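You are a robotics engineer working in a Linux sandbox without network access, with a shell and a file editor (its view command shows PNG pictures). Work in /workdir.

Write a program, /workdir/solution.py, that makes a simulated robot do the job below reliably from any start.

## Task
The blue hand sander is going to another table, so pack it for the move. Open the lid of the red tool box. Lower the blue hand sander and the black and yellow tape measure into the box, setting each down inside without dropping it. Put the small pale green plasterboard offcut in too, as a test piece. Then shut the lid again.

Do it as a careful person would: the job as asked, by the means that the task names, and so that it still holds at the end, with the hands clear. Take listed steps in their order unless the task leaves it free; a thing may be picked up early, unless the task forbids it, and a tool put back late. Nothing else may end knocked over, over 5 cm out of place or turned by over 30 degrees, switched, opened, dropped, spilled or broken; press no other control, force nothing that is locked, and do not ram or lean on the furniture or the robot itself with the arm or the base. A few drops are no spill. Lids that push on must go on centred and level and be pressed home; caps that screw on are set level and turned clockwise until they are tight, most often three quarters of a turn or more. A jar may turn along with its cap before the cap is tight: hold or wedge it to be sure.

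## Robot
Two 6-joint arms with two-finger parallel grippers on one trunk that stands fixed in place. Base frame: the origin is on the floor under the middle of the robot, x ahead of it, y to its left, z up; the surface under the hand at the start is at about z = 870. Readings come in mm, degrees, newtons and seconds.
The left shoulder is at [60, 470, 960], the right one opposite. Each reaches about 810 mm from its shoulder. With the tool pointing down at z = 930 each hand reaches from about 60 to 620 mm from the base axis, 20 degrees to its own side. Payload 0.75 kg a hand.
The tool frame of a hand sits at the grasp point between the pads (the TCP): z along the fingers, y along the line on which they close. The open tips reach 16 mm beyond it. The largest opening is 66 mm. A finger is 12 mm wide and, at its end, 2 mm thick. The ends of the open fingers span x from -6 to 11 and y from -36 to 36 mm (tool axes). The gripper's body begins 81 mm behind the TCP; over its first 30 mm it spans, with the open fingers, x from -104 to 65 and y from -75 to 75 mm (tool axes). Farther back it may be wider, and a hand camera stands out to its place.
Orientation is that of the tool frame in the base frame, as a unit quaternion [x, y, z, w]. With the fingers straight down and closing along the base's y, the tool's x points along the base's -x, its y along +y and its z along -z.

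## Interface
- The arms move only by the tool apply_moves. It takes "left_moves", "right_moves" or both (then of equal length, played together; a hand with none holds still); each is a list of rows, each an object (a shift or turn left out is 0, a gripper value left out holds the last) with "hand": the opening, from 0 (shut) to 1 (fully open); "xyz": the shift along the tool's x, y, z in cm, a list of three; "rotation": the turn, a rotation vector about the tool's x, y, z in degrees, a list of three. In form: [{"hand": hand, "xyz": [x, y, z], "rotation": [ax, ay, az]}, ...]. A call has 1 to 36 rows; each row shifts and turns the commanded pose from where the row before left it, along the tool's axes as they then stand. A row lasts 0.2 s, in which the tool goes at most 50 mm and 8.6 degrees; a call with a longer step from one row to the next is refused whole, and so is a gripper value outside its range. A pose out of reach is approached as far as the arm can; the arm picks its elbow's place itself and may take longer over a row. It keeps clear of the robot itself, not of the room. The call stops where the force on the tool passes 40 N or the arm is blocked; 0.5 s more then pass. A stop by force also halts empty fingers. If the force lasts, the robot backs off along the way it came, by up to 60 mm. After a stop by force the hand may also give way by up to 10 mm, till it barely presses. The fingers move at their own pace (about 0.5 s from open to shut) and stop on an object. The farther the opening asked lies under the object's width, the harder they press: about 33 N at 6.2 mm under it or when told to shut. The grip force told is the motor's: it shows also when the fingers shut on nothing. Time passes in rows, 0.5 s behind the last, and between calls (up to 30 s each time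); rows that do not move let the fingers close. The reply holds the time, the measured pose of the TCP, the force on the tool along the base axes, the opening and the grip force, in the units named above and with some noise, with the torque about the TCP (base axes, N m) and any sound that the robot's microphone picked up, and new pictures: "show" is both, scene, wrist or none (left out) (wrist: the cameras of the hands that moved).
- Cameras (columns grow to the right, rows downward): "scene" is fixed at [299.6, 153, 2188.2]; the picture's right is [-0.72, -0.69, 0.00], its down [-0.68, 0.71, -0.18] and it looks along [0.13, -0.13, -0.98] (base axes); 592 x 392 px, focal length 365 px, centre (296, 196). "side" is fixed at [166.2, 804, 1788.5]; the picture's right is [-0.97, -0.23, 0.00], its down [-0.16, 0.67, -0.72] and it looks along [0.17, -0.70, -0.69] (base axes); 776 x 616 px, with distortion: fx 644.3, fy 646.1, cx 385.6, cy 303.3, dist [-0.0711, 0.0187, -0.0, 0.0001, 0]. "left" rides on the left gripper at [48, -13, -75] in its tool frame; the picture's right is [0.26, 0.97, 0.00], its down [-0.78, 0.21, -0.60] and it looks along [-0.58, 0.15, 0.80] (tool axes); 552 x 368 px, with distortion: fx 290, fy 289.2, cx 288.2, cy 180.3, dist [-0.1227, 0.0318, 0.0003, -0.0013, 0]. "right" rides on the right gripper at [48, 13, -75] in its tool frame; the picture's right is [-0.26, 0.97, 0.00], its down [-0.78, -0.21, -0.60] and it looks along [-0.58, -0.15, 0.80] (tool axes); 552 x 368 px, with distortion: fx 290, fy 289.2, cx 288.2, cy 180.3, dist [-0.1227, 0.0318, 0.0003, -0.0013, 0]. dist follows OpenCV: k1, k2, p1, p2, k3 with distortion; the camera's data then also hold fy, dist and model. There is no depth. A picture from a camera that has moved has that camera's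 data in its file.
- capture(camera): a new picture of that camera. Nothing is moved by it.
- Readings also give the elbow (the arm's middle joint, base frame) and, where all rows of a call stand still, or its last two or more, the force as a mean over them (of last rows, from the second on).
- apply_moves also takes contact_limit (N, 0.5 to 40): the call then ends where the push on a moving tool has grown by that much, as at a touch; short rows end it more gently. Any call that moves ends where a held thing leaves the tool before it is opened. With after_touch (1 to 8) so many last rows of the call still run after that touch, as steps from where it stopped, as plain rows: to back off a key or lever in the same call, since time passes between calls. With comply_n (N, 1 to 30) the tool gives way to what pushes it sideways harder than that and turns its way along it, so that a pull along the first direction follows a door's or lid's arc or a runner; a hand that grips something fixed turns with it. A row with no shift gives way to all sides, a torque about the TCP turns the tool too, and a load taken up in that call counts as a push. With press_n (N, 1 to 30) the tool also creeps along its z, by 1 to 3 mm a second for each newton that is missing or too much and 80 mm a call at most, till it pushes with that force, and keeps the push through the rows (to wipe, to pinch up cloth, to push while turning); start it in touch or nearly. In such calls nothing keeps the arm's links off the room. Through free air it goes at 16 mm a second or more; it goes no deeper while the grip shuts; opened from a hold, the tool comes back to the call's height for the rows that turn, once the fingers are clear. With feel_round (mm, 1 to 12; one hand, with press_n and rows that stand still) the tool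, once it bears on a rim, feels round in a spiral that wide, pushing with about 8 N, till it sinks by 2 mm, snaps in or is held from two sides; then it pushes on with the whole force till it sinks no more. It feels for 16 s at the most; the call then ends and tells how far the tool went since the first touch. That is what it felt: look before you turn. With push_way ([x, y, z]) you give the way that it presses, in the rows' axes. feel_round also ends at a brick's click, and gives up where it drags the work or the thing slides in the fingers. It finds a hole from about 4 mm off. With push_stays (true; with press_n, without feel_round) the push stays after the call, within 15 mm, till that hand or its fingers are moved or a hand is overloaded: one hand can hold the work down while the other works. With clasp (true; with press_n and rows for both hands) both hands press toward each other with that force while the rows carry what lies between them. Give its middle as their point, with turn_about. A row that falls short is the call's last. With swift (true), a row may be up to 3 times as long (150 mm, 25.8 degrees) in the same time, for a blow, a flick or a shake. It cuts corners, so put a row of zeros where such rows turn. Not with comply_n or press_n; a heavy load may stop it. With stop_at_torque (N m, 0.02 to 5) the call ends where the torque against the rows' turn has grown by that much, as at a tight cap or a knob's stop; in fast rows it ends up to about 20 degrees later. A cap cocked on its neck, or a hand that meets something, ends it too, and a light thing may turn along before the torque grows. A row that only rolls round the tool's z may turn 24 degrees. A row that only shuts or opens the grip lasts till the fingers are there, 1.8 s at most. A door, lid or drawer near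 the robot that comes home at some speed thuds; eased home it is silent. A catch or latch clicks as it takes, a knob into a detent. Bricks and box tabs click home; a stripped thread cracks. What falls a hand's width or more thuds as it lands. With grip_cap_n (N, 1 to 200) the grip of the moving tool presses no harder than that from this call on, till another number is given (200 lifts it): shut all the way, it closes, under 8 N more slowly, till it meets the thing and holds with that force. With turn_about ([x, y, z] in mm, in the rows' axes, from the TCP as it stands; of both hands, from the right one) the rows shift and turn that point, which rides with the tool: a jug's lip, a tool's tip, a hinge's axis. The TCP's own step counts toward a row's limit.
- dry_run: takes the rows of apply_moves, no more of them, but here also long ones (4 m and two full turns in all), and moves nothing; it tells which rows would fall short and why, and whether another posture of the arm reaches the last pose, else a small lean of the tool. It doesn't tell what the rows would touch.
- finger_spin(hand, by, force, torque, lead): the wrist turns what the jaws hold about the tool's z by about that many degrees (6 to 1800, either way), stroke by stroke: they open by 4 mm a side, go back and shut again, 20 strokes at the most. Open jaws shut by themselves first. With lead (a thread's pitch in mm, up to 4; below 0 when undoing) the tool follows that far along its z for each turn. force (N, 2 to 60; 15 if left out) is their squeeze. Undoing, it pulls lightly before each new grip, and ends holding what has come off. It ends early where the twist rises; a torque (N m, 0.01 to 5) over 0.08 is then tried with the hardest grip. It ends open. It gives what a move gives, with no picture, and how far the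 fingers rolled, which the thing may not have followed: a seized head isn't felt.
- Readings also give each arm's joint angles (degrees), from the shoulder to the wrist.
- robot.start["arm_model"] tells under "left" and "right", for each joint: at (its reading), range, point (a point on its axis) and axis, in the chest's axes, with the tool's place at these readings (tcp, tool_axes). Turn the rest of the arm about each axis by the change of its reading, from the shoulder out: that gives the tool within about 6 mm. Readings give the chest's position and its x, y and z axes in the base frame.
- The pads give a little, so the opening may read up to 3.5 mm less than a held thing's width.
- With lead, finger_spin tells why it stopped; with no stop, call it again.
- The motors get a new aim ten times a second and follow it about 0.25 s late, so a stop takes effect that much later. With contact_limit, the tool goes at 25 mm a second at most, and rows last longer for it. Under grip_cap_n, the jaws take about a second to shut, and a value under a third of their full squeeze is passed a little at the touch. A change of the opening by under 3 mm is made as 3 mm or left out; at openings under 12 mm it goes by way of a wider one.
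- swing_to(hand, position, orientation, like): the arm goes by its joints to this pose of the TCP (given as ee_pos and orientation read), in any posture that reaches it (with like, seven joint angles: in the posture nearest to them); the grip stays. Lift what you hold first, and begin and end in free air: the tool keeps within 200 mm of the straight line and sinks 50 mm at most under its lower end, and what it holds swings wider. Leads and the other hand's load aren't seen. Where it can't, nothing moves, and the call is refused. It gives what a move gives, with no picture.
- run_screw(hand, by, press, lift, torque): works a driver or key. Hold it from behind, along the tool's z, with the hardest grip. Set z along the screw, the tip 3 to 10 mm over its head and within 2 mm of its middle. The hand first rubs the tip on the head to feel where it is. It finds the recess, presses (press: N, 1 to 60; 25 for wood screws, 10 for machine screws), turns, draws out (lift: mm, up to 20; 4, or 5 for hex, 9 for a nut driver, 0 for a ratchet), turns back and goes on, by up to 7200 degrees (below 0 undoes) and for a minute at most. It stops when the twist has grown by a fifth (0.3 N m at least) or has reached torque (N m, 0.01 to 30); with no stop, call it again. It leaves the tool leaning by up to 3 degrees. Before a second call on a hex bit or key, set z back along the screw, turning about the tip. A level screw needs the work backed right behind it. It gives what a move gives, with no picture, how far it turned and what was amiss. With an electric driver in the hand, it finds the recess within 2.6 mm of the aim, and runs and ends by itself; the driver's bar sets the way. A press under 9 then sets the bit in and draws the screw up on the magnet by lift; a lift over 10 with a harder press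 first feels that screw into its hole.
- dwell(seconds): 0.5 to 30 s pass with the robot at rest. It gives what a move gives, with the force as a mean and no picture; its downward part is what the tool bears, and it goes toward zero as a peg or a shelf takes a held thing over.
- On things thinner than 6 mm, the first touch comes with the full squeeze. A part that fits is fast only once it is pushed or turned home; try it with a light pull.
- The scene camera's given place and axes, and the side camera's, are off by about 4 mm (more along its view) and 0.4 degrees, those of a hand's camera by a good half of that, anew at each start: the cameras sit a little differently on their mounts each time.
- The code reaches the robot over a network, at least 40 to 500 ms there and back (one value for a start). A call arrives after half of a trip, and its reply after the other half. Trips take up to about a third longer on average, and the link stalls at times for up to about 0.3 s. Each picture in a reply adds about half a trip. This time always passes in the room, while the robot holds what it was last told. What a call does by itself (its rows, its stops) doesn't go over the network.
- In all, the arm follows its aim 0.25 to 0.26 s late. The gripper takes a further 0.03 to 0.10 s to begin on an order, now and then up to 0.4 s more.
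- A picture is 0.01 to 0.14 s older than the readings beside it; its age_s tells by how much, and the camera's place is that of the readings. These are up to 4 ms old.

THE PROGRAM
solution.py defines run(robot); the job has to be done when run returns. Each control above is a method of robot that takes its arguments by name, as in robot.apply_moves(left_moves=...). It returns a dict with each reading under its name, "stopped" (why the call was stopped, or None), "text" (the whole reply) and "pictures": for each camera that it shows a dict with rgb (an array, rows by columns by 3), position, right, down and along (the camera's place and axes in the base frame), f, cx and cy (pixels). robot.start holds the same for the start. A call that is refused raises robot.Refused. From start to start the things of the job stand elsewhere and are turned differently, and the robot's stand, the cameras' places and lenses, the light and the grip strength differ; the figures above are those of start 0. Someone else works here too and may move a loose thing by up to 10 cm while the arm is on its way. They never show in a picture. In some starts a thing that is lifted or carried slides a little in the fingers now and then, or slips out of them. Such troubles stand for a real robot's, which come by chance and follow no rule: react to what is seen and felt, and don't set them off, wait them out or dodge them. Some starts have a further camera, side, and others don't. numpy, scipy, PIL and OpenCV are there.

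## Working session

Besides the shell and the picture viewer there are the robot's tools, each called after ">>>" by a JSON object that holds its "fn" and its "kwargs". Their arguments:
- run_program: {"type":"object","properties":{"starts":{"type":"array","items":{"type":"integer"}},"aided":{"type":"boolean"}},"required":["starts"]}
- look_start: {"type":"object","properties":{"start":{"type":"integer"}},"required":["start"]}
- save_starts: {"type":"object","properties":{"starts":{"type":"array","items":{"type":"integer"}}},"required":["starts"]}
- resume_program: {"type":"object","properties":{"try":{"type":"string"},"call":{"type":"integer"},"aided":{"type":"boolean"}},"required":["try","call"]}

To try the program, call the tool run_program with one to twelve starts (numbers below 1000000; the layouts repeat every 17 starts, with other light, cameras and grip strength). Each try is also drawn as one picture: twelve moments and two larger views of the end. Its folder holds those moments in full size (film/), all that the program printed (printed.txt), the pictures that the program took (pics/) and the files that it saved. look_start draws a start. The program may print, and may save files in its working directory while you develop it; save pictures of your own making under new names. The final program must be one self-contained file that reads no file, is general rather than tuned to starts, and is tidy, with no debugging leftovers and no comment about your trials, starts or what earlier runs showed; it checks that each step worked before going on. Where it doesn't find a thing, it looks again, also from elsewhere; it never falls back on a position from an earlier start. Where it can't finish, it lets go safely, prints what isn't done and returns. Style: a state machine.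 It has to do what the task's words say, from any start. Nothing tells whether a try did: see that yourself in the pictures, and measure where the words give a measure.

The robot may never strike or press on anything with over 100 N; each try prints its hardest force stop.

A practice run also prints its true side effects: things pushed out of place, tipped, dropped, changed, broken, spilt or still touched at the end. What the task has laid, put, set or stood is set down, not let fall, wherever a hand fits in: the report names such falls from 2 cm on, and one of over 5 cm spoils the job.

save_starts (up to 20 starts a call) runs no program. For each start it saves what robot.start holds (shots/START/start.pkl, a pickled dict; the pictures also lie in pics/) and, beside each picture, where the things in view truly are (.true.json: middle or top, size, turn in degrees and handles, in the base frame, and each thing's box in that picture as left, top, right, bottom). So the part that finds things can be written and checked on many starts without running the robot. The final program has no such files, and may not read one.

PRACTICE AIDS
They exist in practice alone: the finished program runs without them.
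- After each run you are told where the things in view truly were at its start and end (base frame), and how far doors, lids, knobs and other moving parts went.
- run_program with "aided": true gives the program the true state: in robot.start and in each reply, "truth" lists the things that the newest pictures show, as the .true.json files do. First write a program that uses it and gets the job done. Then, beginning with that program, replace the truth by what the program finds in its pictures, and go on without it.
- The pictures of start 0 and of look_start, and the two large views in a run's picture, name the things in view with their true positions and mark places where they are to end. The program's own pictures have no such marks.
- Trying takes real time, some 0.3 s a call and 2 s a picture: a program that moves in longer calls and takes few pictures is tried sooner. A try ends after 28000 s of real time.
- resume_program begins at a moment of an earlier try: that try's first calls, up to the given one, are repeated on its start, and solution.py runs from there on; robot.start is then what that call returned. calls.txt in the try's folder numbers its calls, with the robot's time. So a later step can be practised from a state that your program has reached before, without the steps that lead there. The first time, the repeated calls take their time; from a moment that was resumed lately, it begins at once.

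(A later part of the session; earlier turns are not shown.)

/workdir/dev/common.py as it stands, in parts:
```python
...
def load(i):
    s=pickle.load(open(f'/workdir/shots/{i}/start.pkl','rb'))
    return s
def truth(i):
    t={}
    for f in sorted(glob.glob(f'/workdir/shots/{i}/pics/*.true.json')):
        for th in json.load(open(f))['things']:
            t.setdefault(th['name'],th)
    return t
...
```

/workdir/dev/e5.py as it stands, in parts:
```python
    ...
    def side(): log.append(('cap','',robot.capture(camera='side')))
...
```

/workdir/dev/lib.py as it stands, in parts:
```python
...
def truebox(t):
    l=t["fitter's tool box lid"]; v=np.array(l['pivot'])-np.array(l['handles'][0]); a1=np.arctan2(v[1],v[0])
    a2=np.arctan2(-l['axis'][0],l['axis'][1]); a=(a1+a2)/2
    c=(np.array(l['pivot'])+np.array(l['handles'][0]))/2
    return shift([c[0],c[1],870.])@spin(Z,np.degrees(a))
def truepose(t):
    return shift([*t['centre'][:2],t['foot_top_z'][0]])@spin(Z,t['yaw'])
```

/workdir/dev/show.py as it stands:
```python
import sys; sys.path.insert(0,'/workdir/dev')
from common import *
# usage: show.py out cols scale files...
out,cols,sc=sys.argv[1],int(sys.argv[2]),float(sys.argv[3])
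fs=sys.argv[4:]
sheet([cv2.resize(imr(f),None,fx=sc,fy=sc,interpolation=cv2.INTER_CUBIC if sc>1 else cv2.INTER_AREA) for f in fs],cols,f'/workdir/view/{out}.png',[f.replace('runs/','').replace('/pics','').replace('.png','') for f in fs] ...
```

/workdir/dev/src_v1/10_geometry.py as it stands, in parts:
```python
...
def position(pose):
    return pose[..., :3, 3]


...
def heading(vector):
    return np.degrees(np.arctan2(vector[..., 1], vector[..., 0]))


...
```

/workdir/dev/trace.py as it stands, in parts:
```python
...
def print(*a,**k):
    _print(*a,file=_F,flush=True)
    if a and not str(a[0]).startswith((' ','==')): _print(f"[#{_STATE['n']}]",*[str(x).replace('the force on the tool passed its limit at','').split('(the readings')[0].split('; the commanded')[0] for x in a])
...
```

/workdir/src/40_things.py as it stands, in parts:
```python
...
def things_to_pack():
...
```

```bash
cd /workdir && sed -n 310,600p src/70_job.py
```

```text
            print(f"{setback}; at long reach the joints' friction alone can cause that")
        self.box.angle = box.angle = lid_angle(box, hold, arm.pose())
        if arm.gap < 14:
            raise Setback("the handle slipped out of the hand")
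        return box.angle - before

    def turn_by_handle(self, angle):
        """Swings the lid in short stages, each of which makes up for the sag of the one before."""
        box = self.held_box
        for _ in range(9):
            rest = angle - box.angle
            if abs(rest) < 1.5 or (rest < 0 and "click" in self.lifter.report):
                return
            self.swing_handle(box.angle + np.clip(rest, -5, 5), self.lifter.move)

    def turn_on_finger(self, angle):
        arm = self.helper
        arm.move(*(under_lid(self.box, arm.sign, step) for step in steps(self.box.angle, angle, 3)), step=11)
        arm.settle(4)
        self.box.angle = angle

    def leave_handle(self):
        self.lifter.grip(HANDLE_GAP)
        self.lid_holders.discard(self.lifter)
        self.lifter.move(self.lifter.goal @ shift(-80 * Z))
        self.travel(self.lifter, self.lifter.home)
        self.lifter.grip(OPEN_GAP)

    def leave_lid(self):
        self.lid_holders.discard(self.helper)
        self.helper.move(self.helper.goal @ shift(-85 * Z), step=12)
        self.helper.grip(OPEN_GAP)

    def turn_by_side_wall(self, angle):
        """Pinches the lid's side wall and swings the lid to an angle, keeping the hand level."""
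        arm, box = self.helper, self.box
        arm.grip(0, LID_PINCH)
        if not 1.5 < arm.gap < 12:
            raise Setback("the hand missed the lid's side wall")
        self.lid_holders.add(arm)
        arm.goal = level = arm.pose()
        hold = inverse(box.lid()) @ level
        for stage in np.array_split(steps(box.angle, angle, 3), 4):
            arm.move(*shift(position(box.lid(stage) @ hold) - position(level)) @ level, step=11)
            box.angle = lid_angle(box, hold, arm.pose())
        if arm.gap < 1.5:
            raise Setback("the lid slipped out of the hand")
        arm.grip(LID_GAP)

    def raise_lid(self):
        """One hand raises the lid a little by its handle; the other waits in front of it."""
        self.helper.grip(LID_GAP)
        self.travel(self.helper, under_lid(self.box, self.helper.sign, HANDOVER_ANGLE, ENTRY_DROP) @ shift(-85 * Z))
        self.take_handle()
        self.turn_by_handle(HANDOVER_ANGLE)
        if self.box.angle < HANDOVER_ANGLE - 4:
            raise Setback("the lid did not come up")
        return self.prop_lid

    def prop_lid(self):
        """The other hand puts a finger under the lid's corner and takes its weight."""
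        angle = self.box.angle
        self.confirm_box()
        arm, box = self.helper, Box(self.box.pose, angle)
        inside = under_lid(box, arm.sign, box.angle, ENTRY_DROP)
        arm.move(inside @ shift(-60 * Z))
        arm.settle()
        self.lid_holders.add(arm)
        arm.move(inside, step=10)
        arm.push(under_lid(box, arm.sign, box.angle, 8), step=6)
        self.leave_handle()
        if not self.find_box(self.fixed_view(), (0, HANDOVER_ANGLE)) or self.box.angle < 10:
            raise Setback("the lid does not rest on the finger")
        return self.swing_open

    def swing_open(self):
        """The finger lifts the lid till the hand can pinch its side wall and swing it back."""
        self.box.angle = HANDOVER_ANGLE
        self.turn_on_finger(PINCH_ANGLE)
        self.turn_by_side_wall(NEARLY_OPEN)
        if self.box.angle < 90:
            raise Setback("the lid did not swing open")
        self.box.angle = Box.OPEN
        self.leave_lid()
        return self.survey

    def take_open_lid(self):
        """One hand takes the open lid by its side wall and swings it forward."""
        arm = self.helper
        arm.grip(LID_GAP)
        self.travel(arm, astride_open_lid(self.box, arm.sign) @ shift(-100 * Z))
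        self.confirm_box()
        pinch = astride_open_lid(self.box, arm.sign)
        arm.move(pinch @ shift(-50 * Z))
        arm.settle()
        arm.move(pinch, step=10)
        arm.settle(4)
        self.turn_by_side_wall(PINCH_ANGLE - 4)
        return self.lower_lid

    def lower_lid(self):
        """The lid comes most of the way down on the finger, and the other hand takes its handle."""
        self.turn_on_finger(HANDOVER_ANGLE)
        self.take_handle()
        return self.ease_shut

    def ease_shut(self):
        """The finger leaves, and the hand on the handle eases the lid home."""
        arm, box = self.lifter, self.held_box
        if self.helper in self.lid_holders:
            self.helper.move(shift(-16 * Z) @ self.helper.pose(), step=8)
            self.leave_lid()
        self.turn_by_handle(5)
        for angle in np.arange(3.5, -11, -1.5):
            if "click" in arm.report or self.swing_handle(angle, arm.push) > -0.3 and box.angle < 2 and angle < 0:
                break
        shut = "click" in arm.report or box.angle < 3
        self.box.angle = 0
        self.leave_handle()
        if not shut:
            raise Setback("the lid did not go home")
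        return self.survey

    # ------------------------------------------------------------------ states: the things

    def approach(self):
        """Brings the open hand over the thing, and looks till it is sure of the thing's place."""
        arm, thing = self.arm, self.thing
        for _ in range(4):
            tool = thing.pose @ self.grasp
            self.travel(arm, tool @ LOOK if self.pull is None else look_pose(position(thing.pose), tool))
            off = self.sight(arm, thing)
            if off < 8:
                return self.pick if self.pull is None else self.drag
            if off > 15 and not self.choose_move(thing, self.into_box):
                break
        raise Setback(f"the hand can't get at the {thing.name}")

    def pick(self):
        arm, thing = self.arm, self.thing
        arm.move(thing.pose @ self.grasp @ shift([8, 0, -42]))
        arm.settle()
        if self.sight(arm, thing) > 12:
            raise Setback(f"the {thing.name} has moved")
        tool = thing.pose @ self.grasp
        arm.move(tool @ shift(-35 * Z))
        arm.settle(2)
        if thing.flat:
            arm.move(shift(20 * Z) @ tool, step=8)
            arm.settle()
            if arm.land(tool, 12) > 8:
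                raise Setback(f"a finger came down on the {thing.name}")
        else:
            arm.move(tool, step=8)
            if arm.blocked():
                raise Setback(f"a finger came down on the {thing.name}")
            arm.settle(4)
        arm.grip(0)
        if abs(arm.gap - thing.width + 1.5) > 6:
            raise Setback(f"the hand missed the {thing.name}")
        self.holding = True
        arm.move(*raised(arm.shoulder, arm.goal, range(10, LIFT_HEIGHT + 1, 10)), step=10)
        return self.carry

    def check_hold(self):
        if self.arm.gap < self.thing.width - 10:
            raise Setback(f"the {self.thing.name} slipped out of the hand")

    def carry(self):
        arm = self.arm
        self.check_hold()
        self.find_box(self.fixed_view())
        plan = self.plan_placing(self.thing, self.into_box, self.grasp)
        self.spot = plan[1] if plan else self.spot
        way = way_in(arm.shoulder, self.spot @ self.grasp)
        self.travel(arm, way[0 if self.into_box else -3])
        self.check_hold()
        if self.into_box:
            if self.load_has_slid():
                return self.carry
            in_box = inverse(self.box.pose) @ self.spot
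            self.confirm_box()
            self.spot = self.box.pose @ in_box
        return self.set_down

    def set_down(self):
        arm, thing = self.arm, self.thing
        tool = self.spot @ self.grasp
        way = way_in(arm.shoulder, tool)
        for part in (way[:2], way[2:4], way[4:-1]) if self.into_box else (way[-2:-1],):
            arm.move(*part, step=10)
            if arm.blocked():
                raise Setback(f"something is in the way of the {thing.name}")
            arm.settle(5)
        if arm.land(tool) > 30:
            raise Setback(f"something is in the way of the {thing.name}")
        self.check_hold()
        arm.grip(thing.width + RELEASE_PLAY)
        self.holding, thing.pose, thing.packed = False, self.spot, self.into_box
        thing.shifts += 1
        arm.move(*way_out(arm.shoulder, tool)[:None if self.into_box else 3], step=12)
        arm.grip(OPEN_GAP)
        return self.survey

    def drag(self):
        """Draws a flat thing that lies too far off for a grasp nearer with the fingertips."""
        arm, tool = self.arm, self.thing.pose @ self.grasp
        arm.grip(DRAG_GAP)
        arm.move(*raised(arm.shoulder, tool, (40,)))
        arm.settle()
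        arm.land(tool)
        arm.push(shift(self.pull - 4 * Z) @ arm.goal, step=7)
        arm.move(*raised(arm.shoulder, shift(-0.1 * self.pull) @ arm.goal, (30, 60)))
        arm.grip(OPEN_GAP)
        return self.survey

    # ------------------------------------------------------------------ states: the end

    def back_off(self, arm):
        """Takes a hand that is low or near something straight back and up."""
        level = abs(arm.goal[2, 2]) < 0.5
        clear = TABLE + (Box.RIM + 90 if self.box.covers(position(arm.goal)) else 100)
        rise = 0 if level else max(clear - position(arm.goal)[2], 0)
        if rise or self.room(arm).clearance(arm.shoulder, arm.goal, arm.gap) < SAFE_MARGIN:
            back = 0 if self.holding and arm is self.arm else 85 if level else 35
            way = raised(arm.shoulder, arm.goal @ shift(-back * Z), np.linspace(0, rise, 6))
            arm.move(*way[slack(arm.shoulder, way) > -10], arm.goal if rise + back == 0 else way[-1], step=12)

    def recover(self):
        """Goes on from wherever a setback has left the hands."""
        if self.box is None:
            return self.survey
        for arm in self.arms:
            arm.wait()
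        if self.holding and self.arm.gap > self.thing.width - 10:
            self.back_off(self.arm)
            return self.carry
        self.holding = False
        if self.lifter in self.lid_holders and self.lifter.gap > 14:
            return self.ease_shut
        self.lid_holders.discard(self.lifter)
        for arm in self.arms:
            if arm not in self.lid_holders:
                arm.grip(max(arm.gap, HANDLE_GAP))
                self.back_off(arm)
                arm.grip(OPEN_GAP)
        if self.helper in self.lid_holders:
            self.travel(self.lifter, self.lifter.home)
            self.helper.grip(LID_GAP)
            self.find_box(self.fixed_view(), range(0, Box.OPEN + 1, 15))
            if 0 < self.box.angle < 85:
                return self.lower_lid
            self.leave_lid()
        return self.survey

    def finish(self):
        if self.box.angle > 0:
            raise Setback("the lid is not shut")
        print("done: the sander, the tape measure and the offcut are in the box, and its lid is shut")

    def put_load_down(self):
        if self.holding:
            self.into_box = False
            self.carry()()

    def let_lid_down(self):
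        if self.lifter in self.lid_holders:
            self.ease_shut()
        elif self.helper in self.lid_holders:
            self.helper.grip(LID_GAP)
            self.turn_on_finger(7)
            self.leave_lid()

    def give_up(self):
        """Lets go of everything as gently as it can, and tells what is not done."""
        for step in (self.put_load_down, self.let_lid_down, self.park):
            try:
                step()
            except (Setback, self.robot.Refused) as setback:
                print(f"{step.__name__}: {setback}")
        undone = [f"the {thing.name} is not in the box" for thing in self.things if not thing.packed]
        if self.box is None or self.box.angle > 0:
            undone.append("the lid is not known to be shut")
        print("not done: " + "; ".join(undone or ["the last check failed"]))


def run(robot):
    Job(robot).run()
```

```bash
cd /workdir && cat dev/build.sh dev/trace.py dev/lib.py dev/p2.py dev/tr.py dev/ed.py; ls; ls dev
```

```text
#!/bin/sh
# build.sh [final | extra files]
cd /workdir
if [ "$1" = final ]; then cat src/*.py > solution.py; else cat src/*.py dev/trace.py "$@" > solution.py; fi
python3 -m py_compile solution.py && rm -rf __pycache__


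# ==== DEV ONLY ====
import pickle, traceback, functools
np.set_printoptions(suppress=True,linewidth=200,precision=1)
_LOG=[]; _STATE={'n':0}; _F=open('trace.txt','w'); _print=print
def print(*a,**k):
    _print(*a,file=_F,flush=True)
    if a and not str(a[0]).startswith((' ','==')): _print(f"[#{_STATE['n']}]",*[str(x).replace('the force on the tool passed its limit at','').split('(the readings')[0].split('; the commanded')[0] for x in a])
class _Robot:
    def __init__(s,r): s._r=r; s.start=r.start; s.Refused=r.Refused
    def __getattr__(s,n):
        f=getattr(s._r,n)
        def g(**k):
            r=f(**k); _STATE['n']+=1; _STATE['t']=r.get('clock',_STATE.get('t',0)); _STATE['last']=r
            _LOG.append((n,k,r)); return r
        return g
def _wrap(cls,name,after):
    f=getattr(cls,name)
    @functools.wraps(f)
    def g(s,*a,**k):
        try: r=f(s,*a,**k)
        except BaseException as e:
            after(s,e,*a,**k); raise
        after(s,r,*a,**k); return r
    setattr(cls,name,g)
def _sent(a,r,rows,**k):
    rep=_STATE['last']; import sys
    fr=sys._getframe(2); names=[]
    while fr and len(names)<3:
        if fr.f_code.co_name not in('g','move','push','send'): names.append(fr.f_code.co_name)
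        fr=fr.f_back
    heard=[l for l in a.report.split('\n') if l.startswith('heard')]
    print(f"   #{_STATE['n']} t{_STATE['t']:.0f} {a.side[0]} {'<'.join(n for n in names[:2] if n!='run')} n{len(rows)} p{position(a.pose()).round()} e{position(a.pose())-position(a.goal)} r{length(rotation(a.goal@inverse(a.pose()))):.1f} lag{position(a.reading)[2]-position(a.command)[2]:.1f} g{a.gap} F{np.round(rep[a.side+'_wrist_force']).astype(int)}",*heard)
_wrap(Arm,'send',_sent)
_wrap(Arm,'calibrate',lambda a,r,T: print('  calibrated',a.side,a.shoulder-SHOULDERS[a.side],a.joint_errors,_STATE.get('q')))
def _p(T): return f"{position(T).round()} {heading(T[:3,0]):.1f}"
_wrap(Job,'find_box',lambda j,r,*v: print(f"  #{_STATE['n']} box",r,j.box and _p(j.box.pose),j.box and round(j.box.angle,1),_STATE.get('q')))
_wrap(Job,'find_thing',lambda j,r,t,v: print('  ',t.name,r,t.pose is not None and _p(t.pose),t.packed))
_wrap(Job,'sight',lambda j,r,a,t: print(f"  #{_STATE['n']} sight",r,_p(t.pose),_STATE.get('q')))
_wrap(Job,'box_as_seen',lambda j,r,a: print(f"  #{_STATE['n']} seen",r if isinstance(r,BaseException) else (_p(r.pose),round(r.angle,1)),_STATE.get('q')))
_wrap(Job,'load_has_slid',lambda j,r: print(f"  #{_STATE['n']} load" if r is False else 'slid',r,_STATE.get('q')))
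_VIEWS={}
def _fitted(f,r,view,model,*a):
    import sys
    key=getattr(sys._getframe(2).f_locals.get('self'),'name','box')
    d=_VIEWS.setdefault(id(view),(_STATE['n'],view,{}))[2]
    if key not in d or f.matched>d[key].matched: d[key]=f
    _STATE['q']=f'q{d[key].quality:.2f} m{d[key].matched:.0f} x{d[key].x}'
_wrap(Fit,'__init__',_fitted)
def _dump():
    for n,view,d in _VIEWS.values():
        im=view.rgb.astype(np.uint8); im[view.hidden>0]//=2
        for f in d.values():
            if f.quality>0:
                for (u,v),s,m in zip(*f.marks): cv2.circle(im,(int(round(u)),int(round(v))),0 if view.doubt==FIXED_CAMERA_DOUBT else 1,(0,255,0) if s>.5 and abs(m)<1.3 else (255,0,255),-1)
        cv2.imwrite(f'fit{n:03d}.png',im[:,:,::-1])
def _mv(j,r,t,ib):
    if r is not True: print('  no move for',t.name,ib); return
    T=t.pose@j.grasp
    print('  move',t.name,ib,'tilt',round(float(np.degrees(np.arccos(np.clip(-T[2,2],-1,1))))),'joints',joints_of(j.arm.shoulder,T).round(),'pull' if j.pull is not None else 'spot',j.pull if j.pull is not None else _p((inverse(j.box.pose) if ib else np.eye(4))@j.spot))
_wrap(Job,'choose_move',_mv)
def _announce(name):
    f=getattr(Job,name)
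    @functools.wraps(f)
    def g(s):
        print(f"== {name} #{_STATE['n']}"); _LOG.append(('state',name,None))
        if name in _HOOKS: _HOOKS[name](s)
        return f(s)
    setattr(Job,name,g)
_HOOKS={}
for _n in 'survey calibrate decide raise_lid prop_lid swing_open take_open_lid lower_lid ease_shut approach pick carry set_down drag recover finish give_up'.split(): _announce(_n)
def run(robot):
    try: Job(_Robot(robot)).run()
    except SystemExit: print('EXIT')
    except Exception: print(traceback.format_exc())
    finally: _print(' '.join(k for m,k,_ in _LOG if m=='state' and k not in('decide','survey','approach','carry','prop_lid','swing_open','lower_lid','ease_shut','calibrate')),f"t={_STATE.get('t')}"); _dump(); pickle.dump((robot.start,_LOG),open('log.pkl','wb'))
import sys,glob; sys.path.insert(0,'/workdir/dev')
from common import *
for _f in sorted(glob.glob('/workdir/src/*.py')): exec(compile(open(_f).read(),_f,'exec'))
np.set_printoptions(suppress=True,linewidth=200,precision=2)
def draw(view,fit,sc=1):
    im=cv2.resize(view.rgb.astype(np.uint8),None,fx=sc,fy=sc,interpolation=cv2.INTER_CUBIC)
    if fit is not None and fit.quality>0:
        for (u,v),s,m in zip(*fit.marks):
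            cv2.circle(im,(int((u+.5)*sc),int((v+.5)*sc)),1 if sc>1 else 0,(0,255,0) if s>.5 and abs(m)<1 else (255,0,255),-1)
    return im
def wire(im,view,parts,sc=1,col=(0,255,255)):
    for pts,_ in parts:
        w=view.outline(pts,3)[0]
        for u,v in view.pixels(view.local(w@pts)): cv2.circle(im,(int((u+.5)*sc),int((v+.5)*sc)),0,col,-1)
    return im
def joint(views,model,shape,sdoubt,guesses,doubt,reach,spacing=3,rounds=3):
    shape=np.array(shape,float); ns=len(shape)
    for it in range(rounds):
        H=np.zeros((ns,ns)); g=np.zeros(ns); fits=[]
        for k,v in enumerate(views):
            f=Fit(v,lambda x:model(k,x[:ns],x[ns:]),np.r_[shape,guesses[k]],np.r_[sdoubt,doubt],reach,spacing); fits.append(f)
            if f.quality<0.3: continue
            I=np.linalg.inv(np.linalg.inv(f.certainty)[:ns,:ns]); g+=I@(f.x[:ns]-shape); H+=I-np.diag(np.array(sdoubt,float)**-2)
        shape=shape+np.linalg.solve(H+np.diag(np.array(sdoubt,float)**-2),g)
        print(shape,np.round(np.mean([f.quality for f in fits]),3))
    return shape,fits
def handpose(r,side):
    T=shift(np.array(r[side+'_ee_pos'])); T[:3,:3]=Rotation.from_quat(r[side+'_orientation']).as_matrix(); return T
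def truebox(t):
    l=t["fitter's tool box lid"]; v=np.array(l['pivot'])-np.array(l['handles'][0]); a1=np.arctan2(v[1],v[0])
    a2=np.arctan2(-l['axis'][0],l['axis'][1]); a=(a1+a2)/2
    c=(np.array(l['pivot'])+np.array(l['handles'][0]))/2
    return shift([c[0],c[1],870.])@spin(Z,np.degrees(a))
def truepose(t):
    return shift([*t['centre'][:2],t['foot_top_z'][0]])@spin(Z,t['yaw'])
from lib import *
import time,multiprocessing as mp
def blocks(things,skip): return [(t.pose,lo,hi) for t in things if t is not skip for lo,hi in t.blocks]
def desc(sh,T): 
    return f"t{np.degrees(np.arccos(min(1,-T[2,2]))):3.0f} q{joints_of(sh,T)[5]:5.0f}"
def one(a):
    i,berths,free=a
    tr=truth(i); box=Box(truebox(tr),105); things=things_to_pack(); out=[];txt=''
    for t,b in zip(things,berths): t.pose=truepose(tr[t.name]); t.berth=b
    for k,t in enumerate(things):
        sh=SHOULDERS['left' if k==0 else 'right']; room=Room(box,blocks(things,t))
        gr=rate_grasps(sh,room,t); sp=spots_in_box(room,t)
        r=best_placing(sh,room,t,t.grasps,gr,*sp); staged=False
        if r is None or (k==2 and room.margin(sh,r[1]@r[0],t.width+RELEASE_PLAY)<14):
            staged=True; r=best_placing(sh,room,t,t.grasps,0*np.arange(len(gr)),*sp)
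        if r is None: out.append(-10); txt+=' | NONE'; continue
        g,spot=r; T=spot@g
        m=min(room.margin(sh,T,t.width+RELEASE_PLAY),room.margin(sh,way_in(sh,T),t.width,placed(t.corners(),inverse(g))).min(),room.margin(sh,way_out(sh,T),t.width+RELEASE_PLAY).min())
        L=inverse(box.pose)@spot
        txt+=f" | {'S' if staged else ' '} {position(L)[0]:4.0f}{position(L)[1]:5.0f}{heading(L[:3,0]):5.0f} {desc(sh,T)} m{m:3.0f} l{room.distance(placed(t.corners(),spot)).min():3.0f}"
        out.append(m); t.pose=spot
    return out,txt
if __name__=='__main__':
    cfgs=eval(sys.argv[1])
    with mp.Pool(2) as P:
        for c in cfgs:
            t0=time.time(); R=P.map(one,[(i,c,0) for i in range(17)])
            M=np.array([r[0] for r in R]); print(c,'min',M.min(0),'mean',M.mean(0),'staged',sum(r[1].count('S') for r in R),f'{time.time()-t0:.0f}s',flush=True)
            if len(cfgs)==1:
                for i,r in enumerate(R): print(f'{i:2d}',r[1])
import pickle,sys,re,numpy as np
# tr.py run [names] : print calls at which true things moved
def moves(d,names=None,thr=2.0):
    start,log=pickle.load(open(d+'/log.pkl','rb'))
    lines={}
    for l in open(d+'/trace.txt'):
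        m=re.match(r'   #(\d+) ',l)
        if m: lines[int(m.group(1))]=re.sub(' +',' ',l.strip())
    last={}; n=0; st=''
    for t in start.get('truth',[]): last[t['name']]=t
    for m,k,r in log:
        if m=='state': st=k; continue
        n+=1
        for t in r.get('truth',[]) or []:
            nm=t['name']
            if nm=='plasterboard offcut' and t['centre'][0]>780: continue
            if names and not any(x==nm or (x in nm and 'box' not in nm) for x in names): continue
            o=last.get(nm)
            if o is None: last[nm]=t; continue
            dd=np.subtract(t['centre'],o['centre']); dy=(t.get('yaw',0)-o.get('yaw',0)+180)%360-180
            if np.linalg.norm(dd)>=thr or abs(dy)>=2:
                yield n,st,nm,dd,dy,t,lines.get(n,m); last[nm]=t
if __name__=='__main__':
    for n,st,nm,dd,dy,t,l in moves(sys.argv[1],sys.argv[2:]): print(n,st,nm[-8:],dd,dy,t['centre'],'tilt',t.get('tilt'),t.get('now',''),'|',l[:120])
def sub(p,pairs):
    s=open(p).read()
    for a,b in pairs:
        assert s.count(a)==1,(p,a,s.count(a))
        s=s.replace(a,b)
    open(p,'w').write(s)
def span(p,a,b=None):
    s=open(p).read(); i=s.index(a); return s[i:s.index(b,i)] if b else s[i:]
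dev
pics
runs
shots
solution.py
src
start0
view
ang.py
base.py
build.sh
calib.py
common.py
drift.py
e1.py
e2.py
e3.py
e4.py
e5.py
ed.py
f1.py
f2.py
f3.py
f4.py
fitlid.py
inhand.py
lib.py
moved.py
p1.py
p2.py
p3.py
s1.py
s2.py
s3.py
shape.py
show.py
sights.py
src_v1
t1.py
t2.py
t3.py
tr.py
trace.py
x1.py
```

```bash
cd /workdir && cat dev/common.py; ls runs | tail -30; cat > dev/lay.py <<'E'
from lib import *
for i in range(17):
    tr=truth(i); b=truebox(tr)
    s=f"{i:2d} box {position(b)[:2].round()} {heading(b[:3,0]):4.0f} "
    for t in things_to_pack():
        p=truepose(tr[t.name]); s+=f" | {position(p)[:2].round()} {heading(p[:3,0]):5.0f}"
    print(s)
tr=truth(7)
for k,v in tr.items(): print(k,v.get('centre'),v.get('size'),v.get('yaw'))
E
cd dev && python3 lay.py
```

```text
import pickle, json, numpy as np, cv2, glob, os
def load(i):
    s=pickle.load(open(f'/workdir/shots/{i}/start.pkl','rb'))
    return s
def truth(i):
    t={}
    for f in sorted(glob.glob(f'/workdir/shots/{i}/pics/*.true.json')):
        for th in json.load(open(f))['things']:
            t.setdefault(th['name'],th)
    return t
def sheet(ims, cols, path, labels=None):
    h=max(i.shape[0] for i in ims); w=max(i.shape[1] for i in ims)
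    rows=(len(ims)+cols-1)//cols
    o=np.zeros((rows*h,cols*w,3),np.uint8)
    for k,i in enumerate(ims):
        r,c=divmod(k,cols)
        o[r*h:r*h+i.shape[0],c*w:c*w+i.shape[1]]=i
        if labels is not None: cv2.putText(o,str(labels[k]),(c*w+4,r*h+16),0,0.55,(255,255,0),2)
    cv2.imwrite(path,o[:,:,::-1])
def imr(p): return cv2.imread(p)[:,:,::-1]
def project(pic,P,R=None,t=None):
    P=np.atleast_2d(np.asarray(P,float))
    M=np.array([pic['right'],pic['down'],pic['along']]) if R is None else R.T
    c=(P-(np.array(pic['position']) if t is None else t))@M.T
    x,y=c[:,0]/c[:,2],c[:,1]/c[:,2]
    d=pic.get('dist')
    if d is not None:
        r2=x*x+y*y; k=1+d[0]*r2+d[1]*r2*r2
        x,y=x*k+2*d[2]*x*y+d[3]*(r2+2*x*x), y*k+d[2]*(r2+2*y*y)+2*d[3]*x*y
    return np.column_stack([pic['cx']+pic['f']*x,pic['cy']+pic.get('fy',pic['f'])*y])
011_start6
011_start7
011_start8
012_start1
012_start10
012_start11
012_start12
012_start13
012_start14
012_start15
012_start16
012_start9
013_start17
013_start18
013_start19
013_start20
013_start30
013_start33
014_start21
014_start22
014_start23
014_start24
014_start25
014_start26
014_start27
014_start28
014_start29
014_start31
014_start32
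014_start33
 0 box [464. -23.]  -19  | [462. 330.]  -107 | [ 443. -432.]  -113 | [ 655. -442.]   -29
 1 box [448.  40.]    5  | [462. 420.]   142 | [ 538. -342.]    75 | [ 643. -345.]  -106
 2 box [418. -46.]   -1  | [390. 271.]   173 | [ 502. -336.]    57 | [ 617. -373.]   143
 3 box [420.  10.]    8  | [449. 328.]  -174 | [ 335. -369.]   -72 | [ 672. -339.]   -68
 4 box [412. -90.]    3  | [391. 343.]   -21 | [ 383. -456.]  -154 | [ 624. -307.]  -107
 5 box [438. -90.]   10  | [417. 277.]   139 | [ 542. -366.]   -41 | [ 665. -301.]     2
 6 box [470. -70.]    0  | [442. 225.]   -16 | [ 442. -454.]   -83 | [ 639. -328.]    -7
 7 box [ 372. -100.]    1  | [359. 277.]    45 | [ 293. -348.]    26 | [ 650. -468.]    27
 8 box [402.  -1.]    9  | [395. 401.]   -62 | [ 493. -399.]   -18 | [ 654. -355.]   -46
 9 box [ 370. -118.]  -14  | [388. 211.]  -172 | [ 326. -495.]   -92 | [ 598. -311.]    77
10 box [438. -44.]  -12  | [500. 284.]   -50 | [ 400. -341.]    55 | [ 651. -441.]    75
11 box [394. -76.]   -1  | [454. 261.]  -109 | [ 309. -413.]    26 | [ 644. -341.]  -130
12 box [416.  44.]    6  | [475. 380.]  -119 | [ 438. -367.]  -114 | [ 614. -282.]  -144
13 box [362. -42.]    6  | [433. 289.]    38 | [ 552. -418.]  -109 | [ 724. -358.]   158
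14 box [386. -16.]   -8  | [480. 327.]   -92 | [ 501. -391.]  -118 | [ 665. -495.]   116
15 box [380.   0.]  -10  | [466. 328.]    75 | [ 357. -301.]  -163 | [ 592. -334.]  -178
16 box [464. -73.]    2  | [503. 276.]    17 | [ 391. -465.]     0 | [ 719. -457.]   -62
fitter's tool box lid [372.0, -100.0, 1037.0] None None
hand sander [359.0, 277.0, 911.0] [171.0, 80.0, 83.0] 45.0
fitter's tool box [373.0, -100.0, 931.0] [400.0, 208.0, 123.0] -89.0
tape measure [293.0, -348.0, 903.0] [72.0, 32.0, 67.0] 26.0
plasterboard offcut [650.0, -468.0, 880.0] [70.0, 50.0, 12.0] 27.0
steel pipe [477.0, 472.0, 902.0] [58.0, 446.0, 64.0] -90.0
```

```bash
cd /workdir/dev && cat > lay2.py <<'E'
from lib import *
for i in range(17):
    seen={}
    for f in sorted(glob.glob(f'/workdir/shots/{i}/pics/*.true.json')):
        for th in json.load(open(f))['things']:
            seen[(th['name'],tuple(th['centre']))]=th
    print(i,'side' if glob.glob(f'/workdir/shots/{i}/pics/*side.png') else 'NOSIDE','; '.join(f"{k[0]} {[int(x) for x in k[1]]} {[int(x) for x in v.get('size') or []]} {v.get('yaw')}" for k,v in seen.items() if k[0] not in ("fitter's tool box lid","fitter's tool box",'hand sander','tape measure') and not (k[0]=='plasterboard offcut' and k[1][0]<780)))
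E
python3 lay2.py; python3 show.py l7 2 1.3 ../shots/7/pics/000_scene.png ../shots/7/pics/000_side.png ../shots/7/pics/000_left.png ../shots/7/pics/000_right.png; ls ../shots/7/pics
```

```text
0 side steel pipe [577, 522, 902] [58, 446, 64] -90.0
1 side steel pipe [527, 572, 902] [58, 446, 64] -90.0
2 side steel pipe [527, 522, 902] [58, 446, 64] -90.0
3 side steel pipe [527, 522, 902] [58, 446, 64] -90.0
4 side steel pipe [527, 472, 902] [58, 446, 64] -90.0
5 side steel pipe [527, 472, 902] [58, 446, 64] -90.0
6 side steel pipe [527, 472, 902] [58, 446, 64] -90.0
7 side steel pipe [477, 472, 902] [58, 446, 64] -90.0
8 side steel pipe [527, 572, 902] [58, 446, 64] -90.0
9 side steel pipe [477, 472, 902] [58, 446, 64] -90.0
10 side steel pipe [577, 472, 902] [58, 446, 64] -90.0
11 side steel pipe [477, 472, 902] [58, 446, 64] -90.0
12 side steel pipe [527, 572, 902] [58, 446, 64] -90.0
13 side steel pipe [527, 472, 902] [58, 446, 64] -90.0
14 side steel pipe [527, 472, 902] [58, 446, 64] -90.0
15 side steel pipe [527, 522, 902] [58, 446, 64] -90.0
16 side steel pipe [577, 422, 902] [58, 446, 64] -90.0
000_left.json
000_left.png
000_left.true.json
000_right.json
000_right.png
000_right.true.json
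000_scene.json
000_scene.png
000_scene.true.json
000_side.json
000_side.png
000_side.true.json
```

View /workdir/view/l7.png

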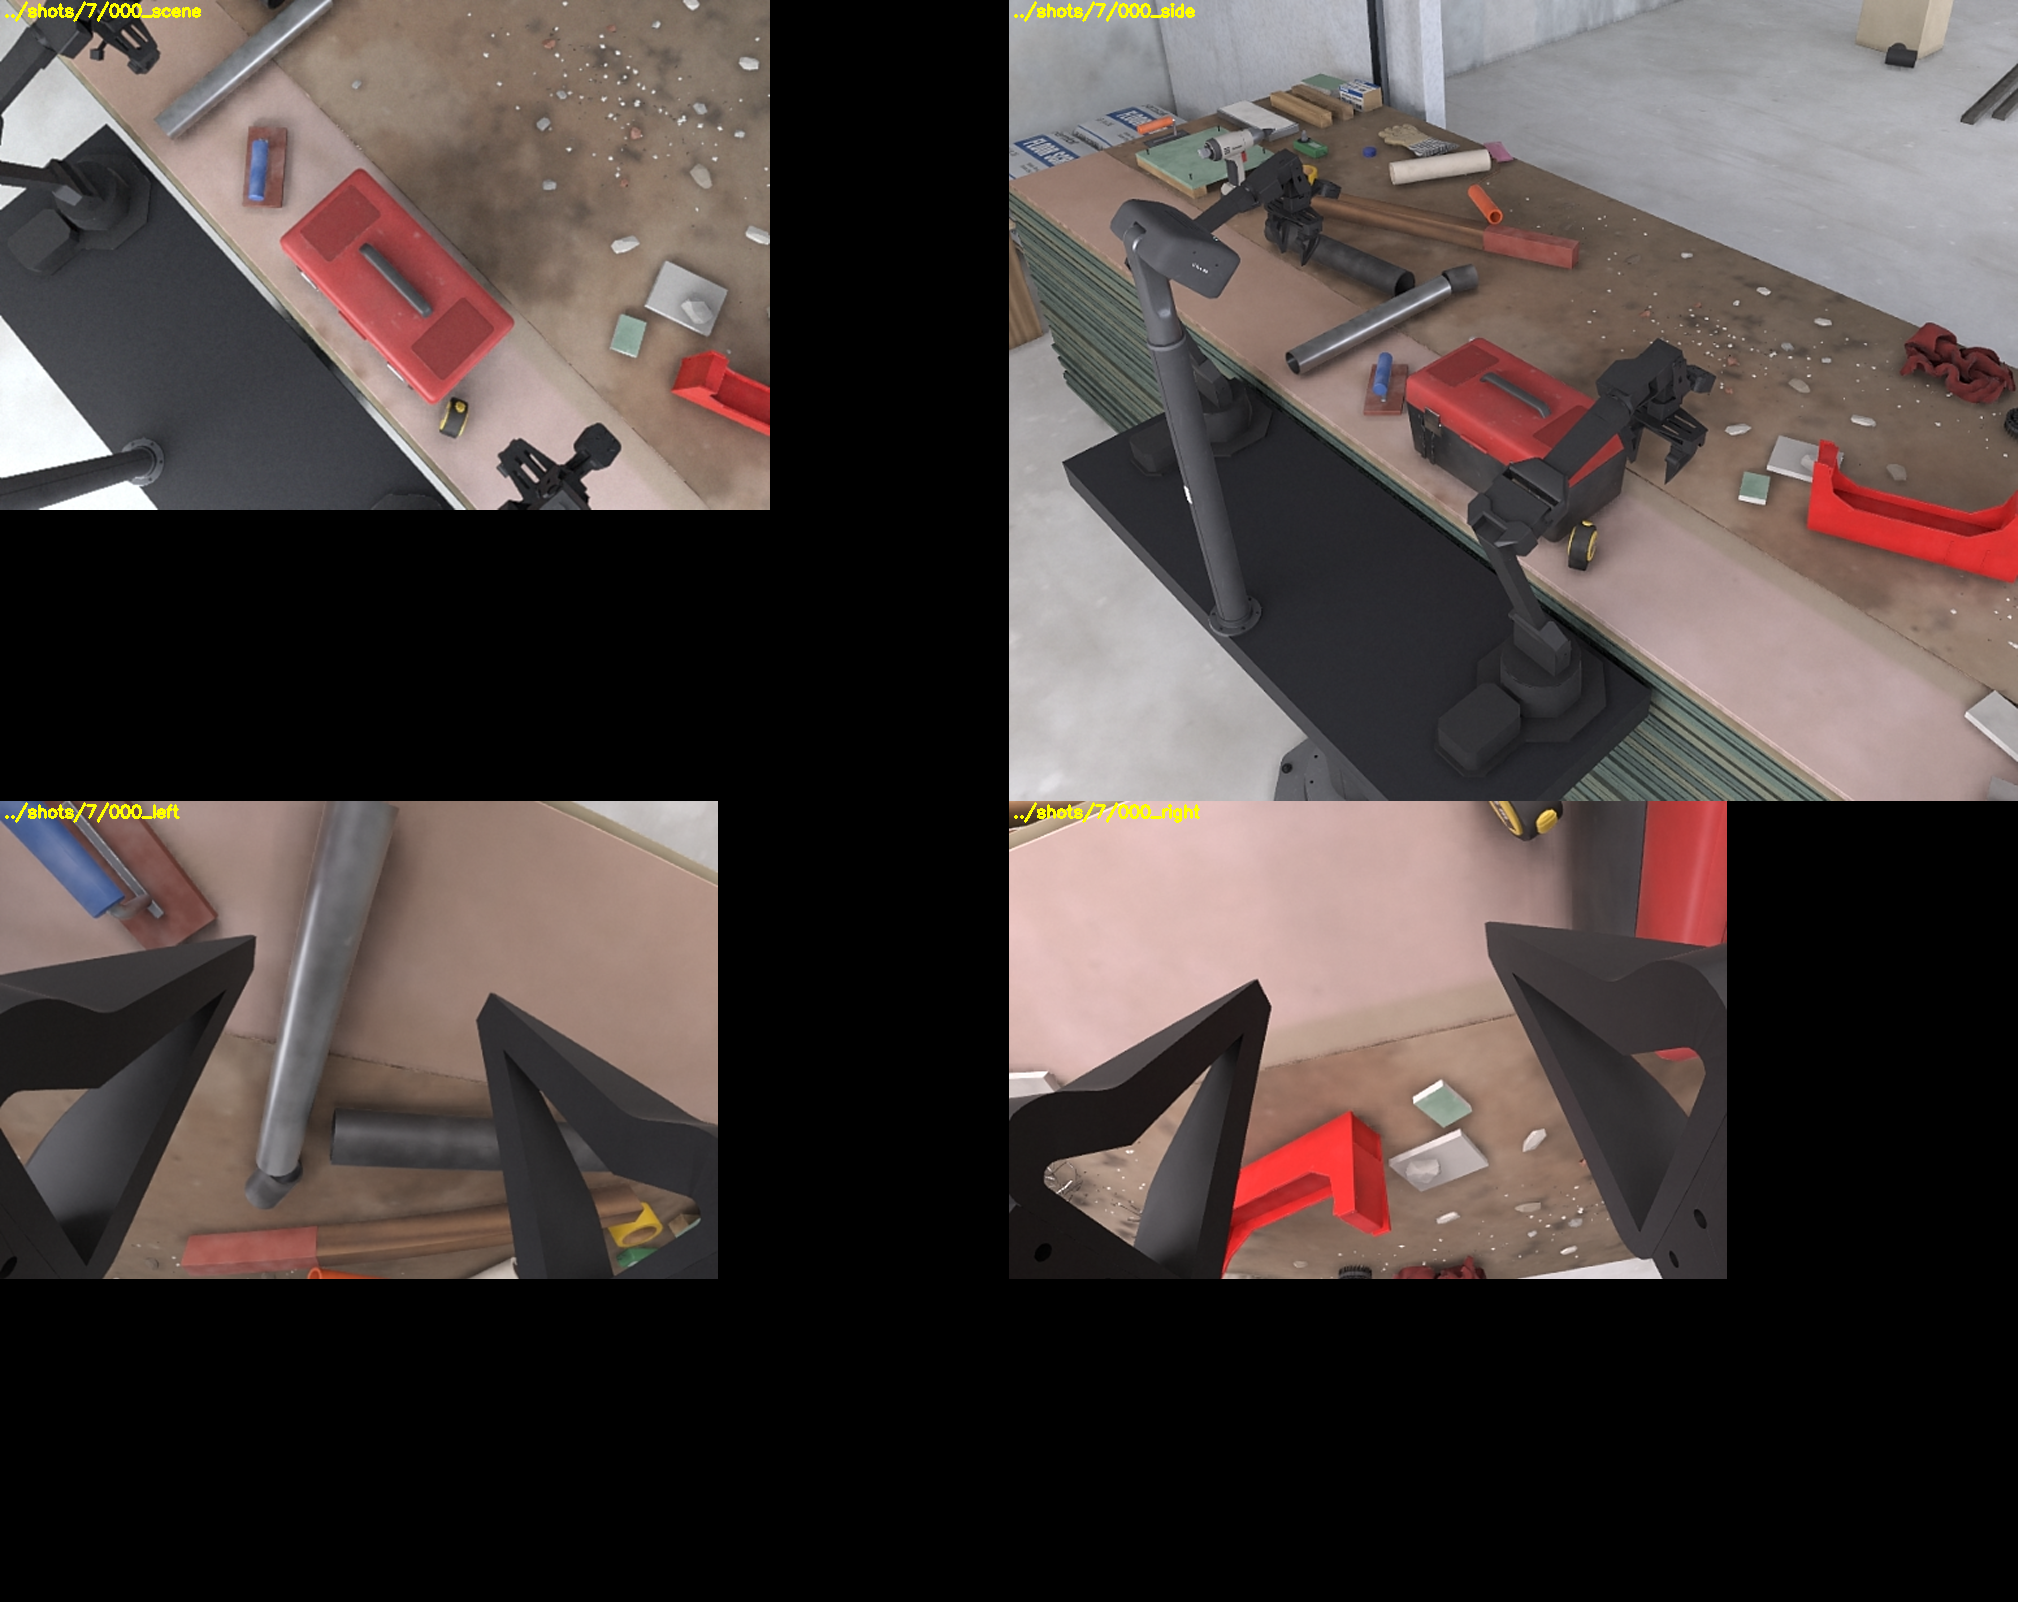

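```bash
cd /workdir && python3 -c "
import json
for c in ('scene','side'):
    for t in json.load(open(f'shots/7/pics/000_{c}.true.json'))['things']: print(c,t)
"
```

```text
scene {'name': "fitter's tool box lid", 'centre': [372.0, -100.0, 1037.0], 'handles': [[266.0, -101.0, 1000.0]], 'moves': 'turns', 'axis': [-0.01, 1.0, 0.0], 'pivot': [479.0, -99.0, 994.0], 'now': -0.0, 'shut_open': [0.0, 105.0], 'box': [215, 129, 396, 311]}
scene {'name': 'hand sander', 'centre': [359.0, 277.0, 911.0], 'size': [171.0, 80.0, 83.0], 'yaw': 45.0, 'tilt': 0, 'foot_top_z': [870.0, 953.0], 'handles': [[338.0, 256.0, 938.0]], 'box': [186, 97, 221, 160]}
scene {'name': "fitter's tool box", 'centre': [373.0, -100.0, 931.0], 'size': [400.0, 208.0, 123.0], 'yaw': -89.0, 'tilt': 0, 'foot_top_z': [870.0, 993.0], 'box': [227, 204, 318, 300]}
scene {'name': 'tape measure', 'centre': [293.0, -348.0, 903.0], 'size': [72.0, 32.0, 67.0], 'yaw': 26.0, 'tilt': 1, 'foot_top_z': [870.0, 937.0], 'box': [338, 305, 361, 338]}
scene {'name': 'plasterboard offcut', 'centre': [650.0, -468.0, 880.0], 'size': [70.0, 50.0, 12.0], 'yaw': 27.0, 'tilt': 0, 'foot_top_z': [874.0, 886.0], 'box': [469, 242, 497, 275]}
scene {'name': 'steel pipe', 'centre': [477.0, 472.0, 902.0], 'size': [58.0, 446.0, 64.0], 'yaw': -90.0, 'tilt': 0, 'foot_top_z': [870.0, 934.0], 'box': [118, 0, 256, 108]}
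side {'name': "fitter's tool box lid", 'centre': [372.0, -100.0, 1037.0], 'handles': [[266.0, -101.0, 1000.0]], 'moves': 'turns', 'axis': [-0.01, 1.0, 0.0], 'pivot': [479.0, -99.0, 994.0], 'now': -0.0, 'shut_open': [0.0, 105.0], 'box': [306, 260, 472, 375]}
side {'name': 'hand sander', 'centre': [359.0, 277.0, 911.0], 'size': [171.0, 80.0, 83.0], 'yaw': 45.0, 'tilt': 0, 'foot_top_z': [870.0, 953.0], 'handles': [[338.0, 256.0, 938.0]], 'box': [273, 271, 307, 319]}
side {'name': "fitter's tool box", 'centre': [373.0, -100.0, 931.0], 'size': [400.0, 208.0, 123.0], 'yaw': -89.0, 'tilt': 0, 'foot_top_z': [870.0, 993.0], 'box': [306, 308, 476, 417]}
side {'name': 'tape measure', 'centre': [293.0, -348.0, 903.0], 'size': [72.0, 32.0, 67.0], 'yaw': 26.0, 'tilt': 1, 'foot_top_z': [870.0, 937.0], 'box': [430, 400, 452, 439]}
side {'name': 'plasterboard offcut', 'centre': [650.0, -468.0, 880.0], 'size': [70.0, 50.0, 12.0], 'yaw': 27.0, 'tilt': 0, 'foot_top_z': [874.0, 886.0], 'box': [561, 362, 585, 388]}
side {'name': 'steel pipe', 'centre': [477.0, 472.0, 902.0], 'size': [58.0, 446.0, 64.0], 'yaw': -90.0, 'tilt': 0, 'foot_top_z': [870.0, 934.0], 'box': [212, 212, 340, 289]}
```

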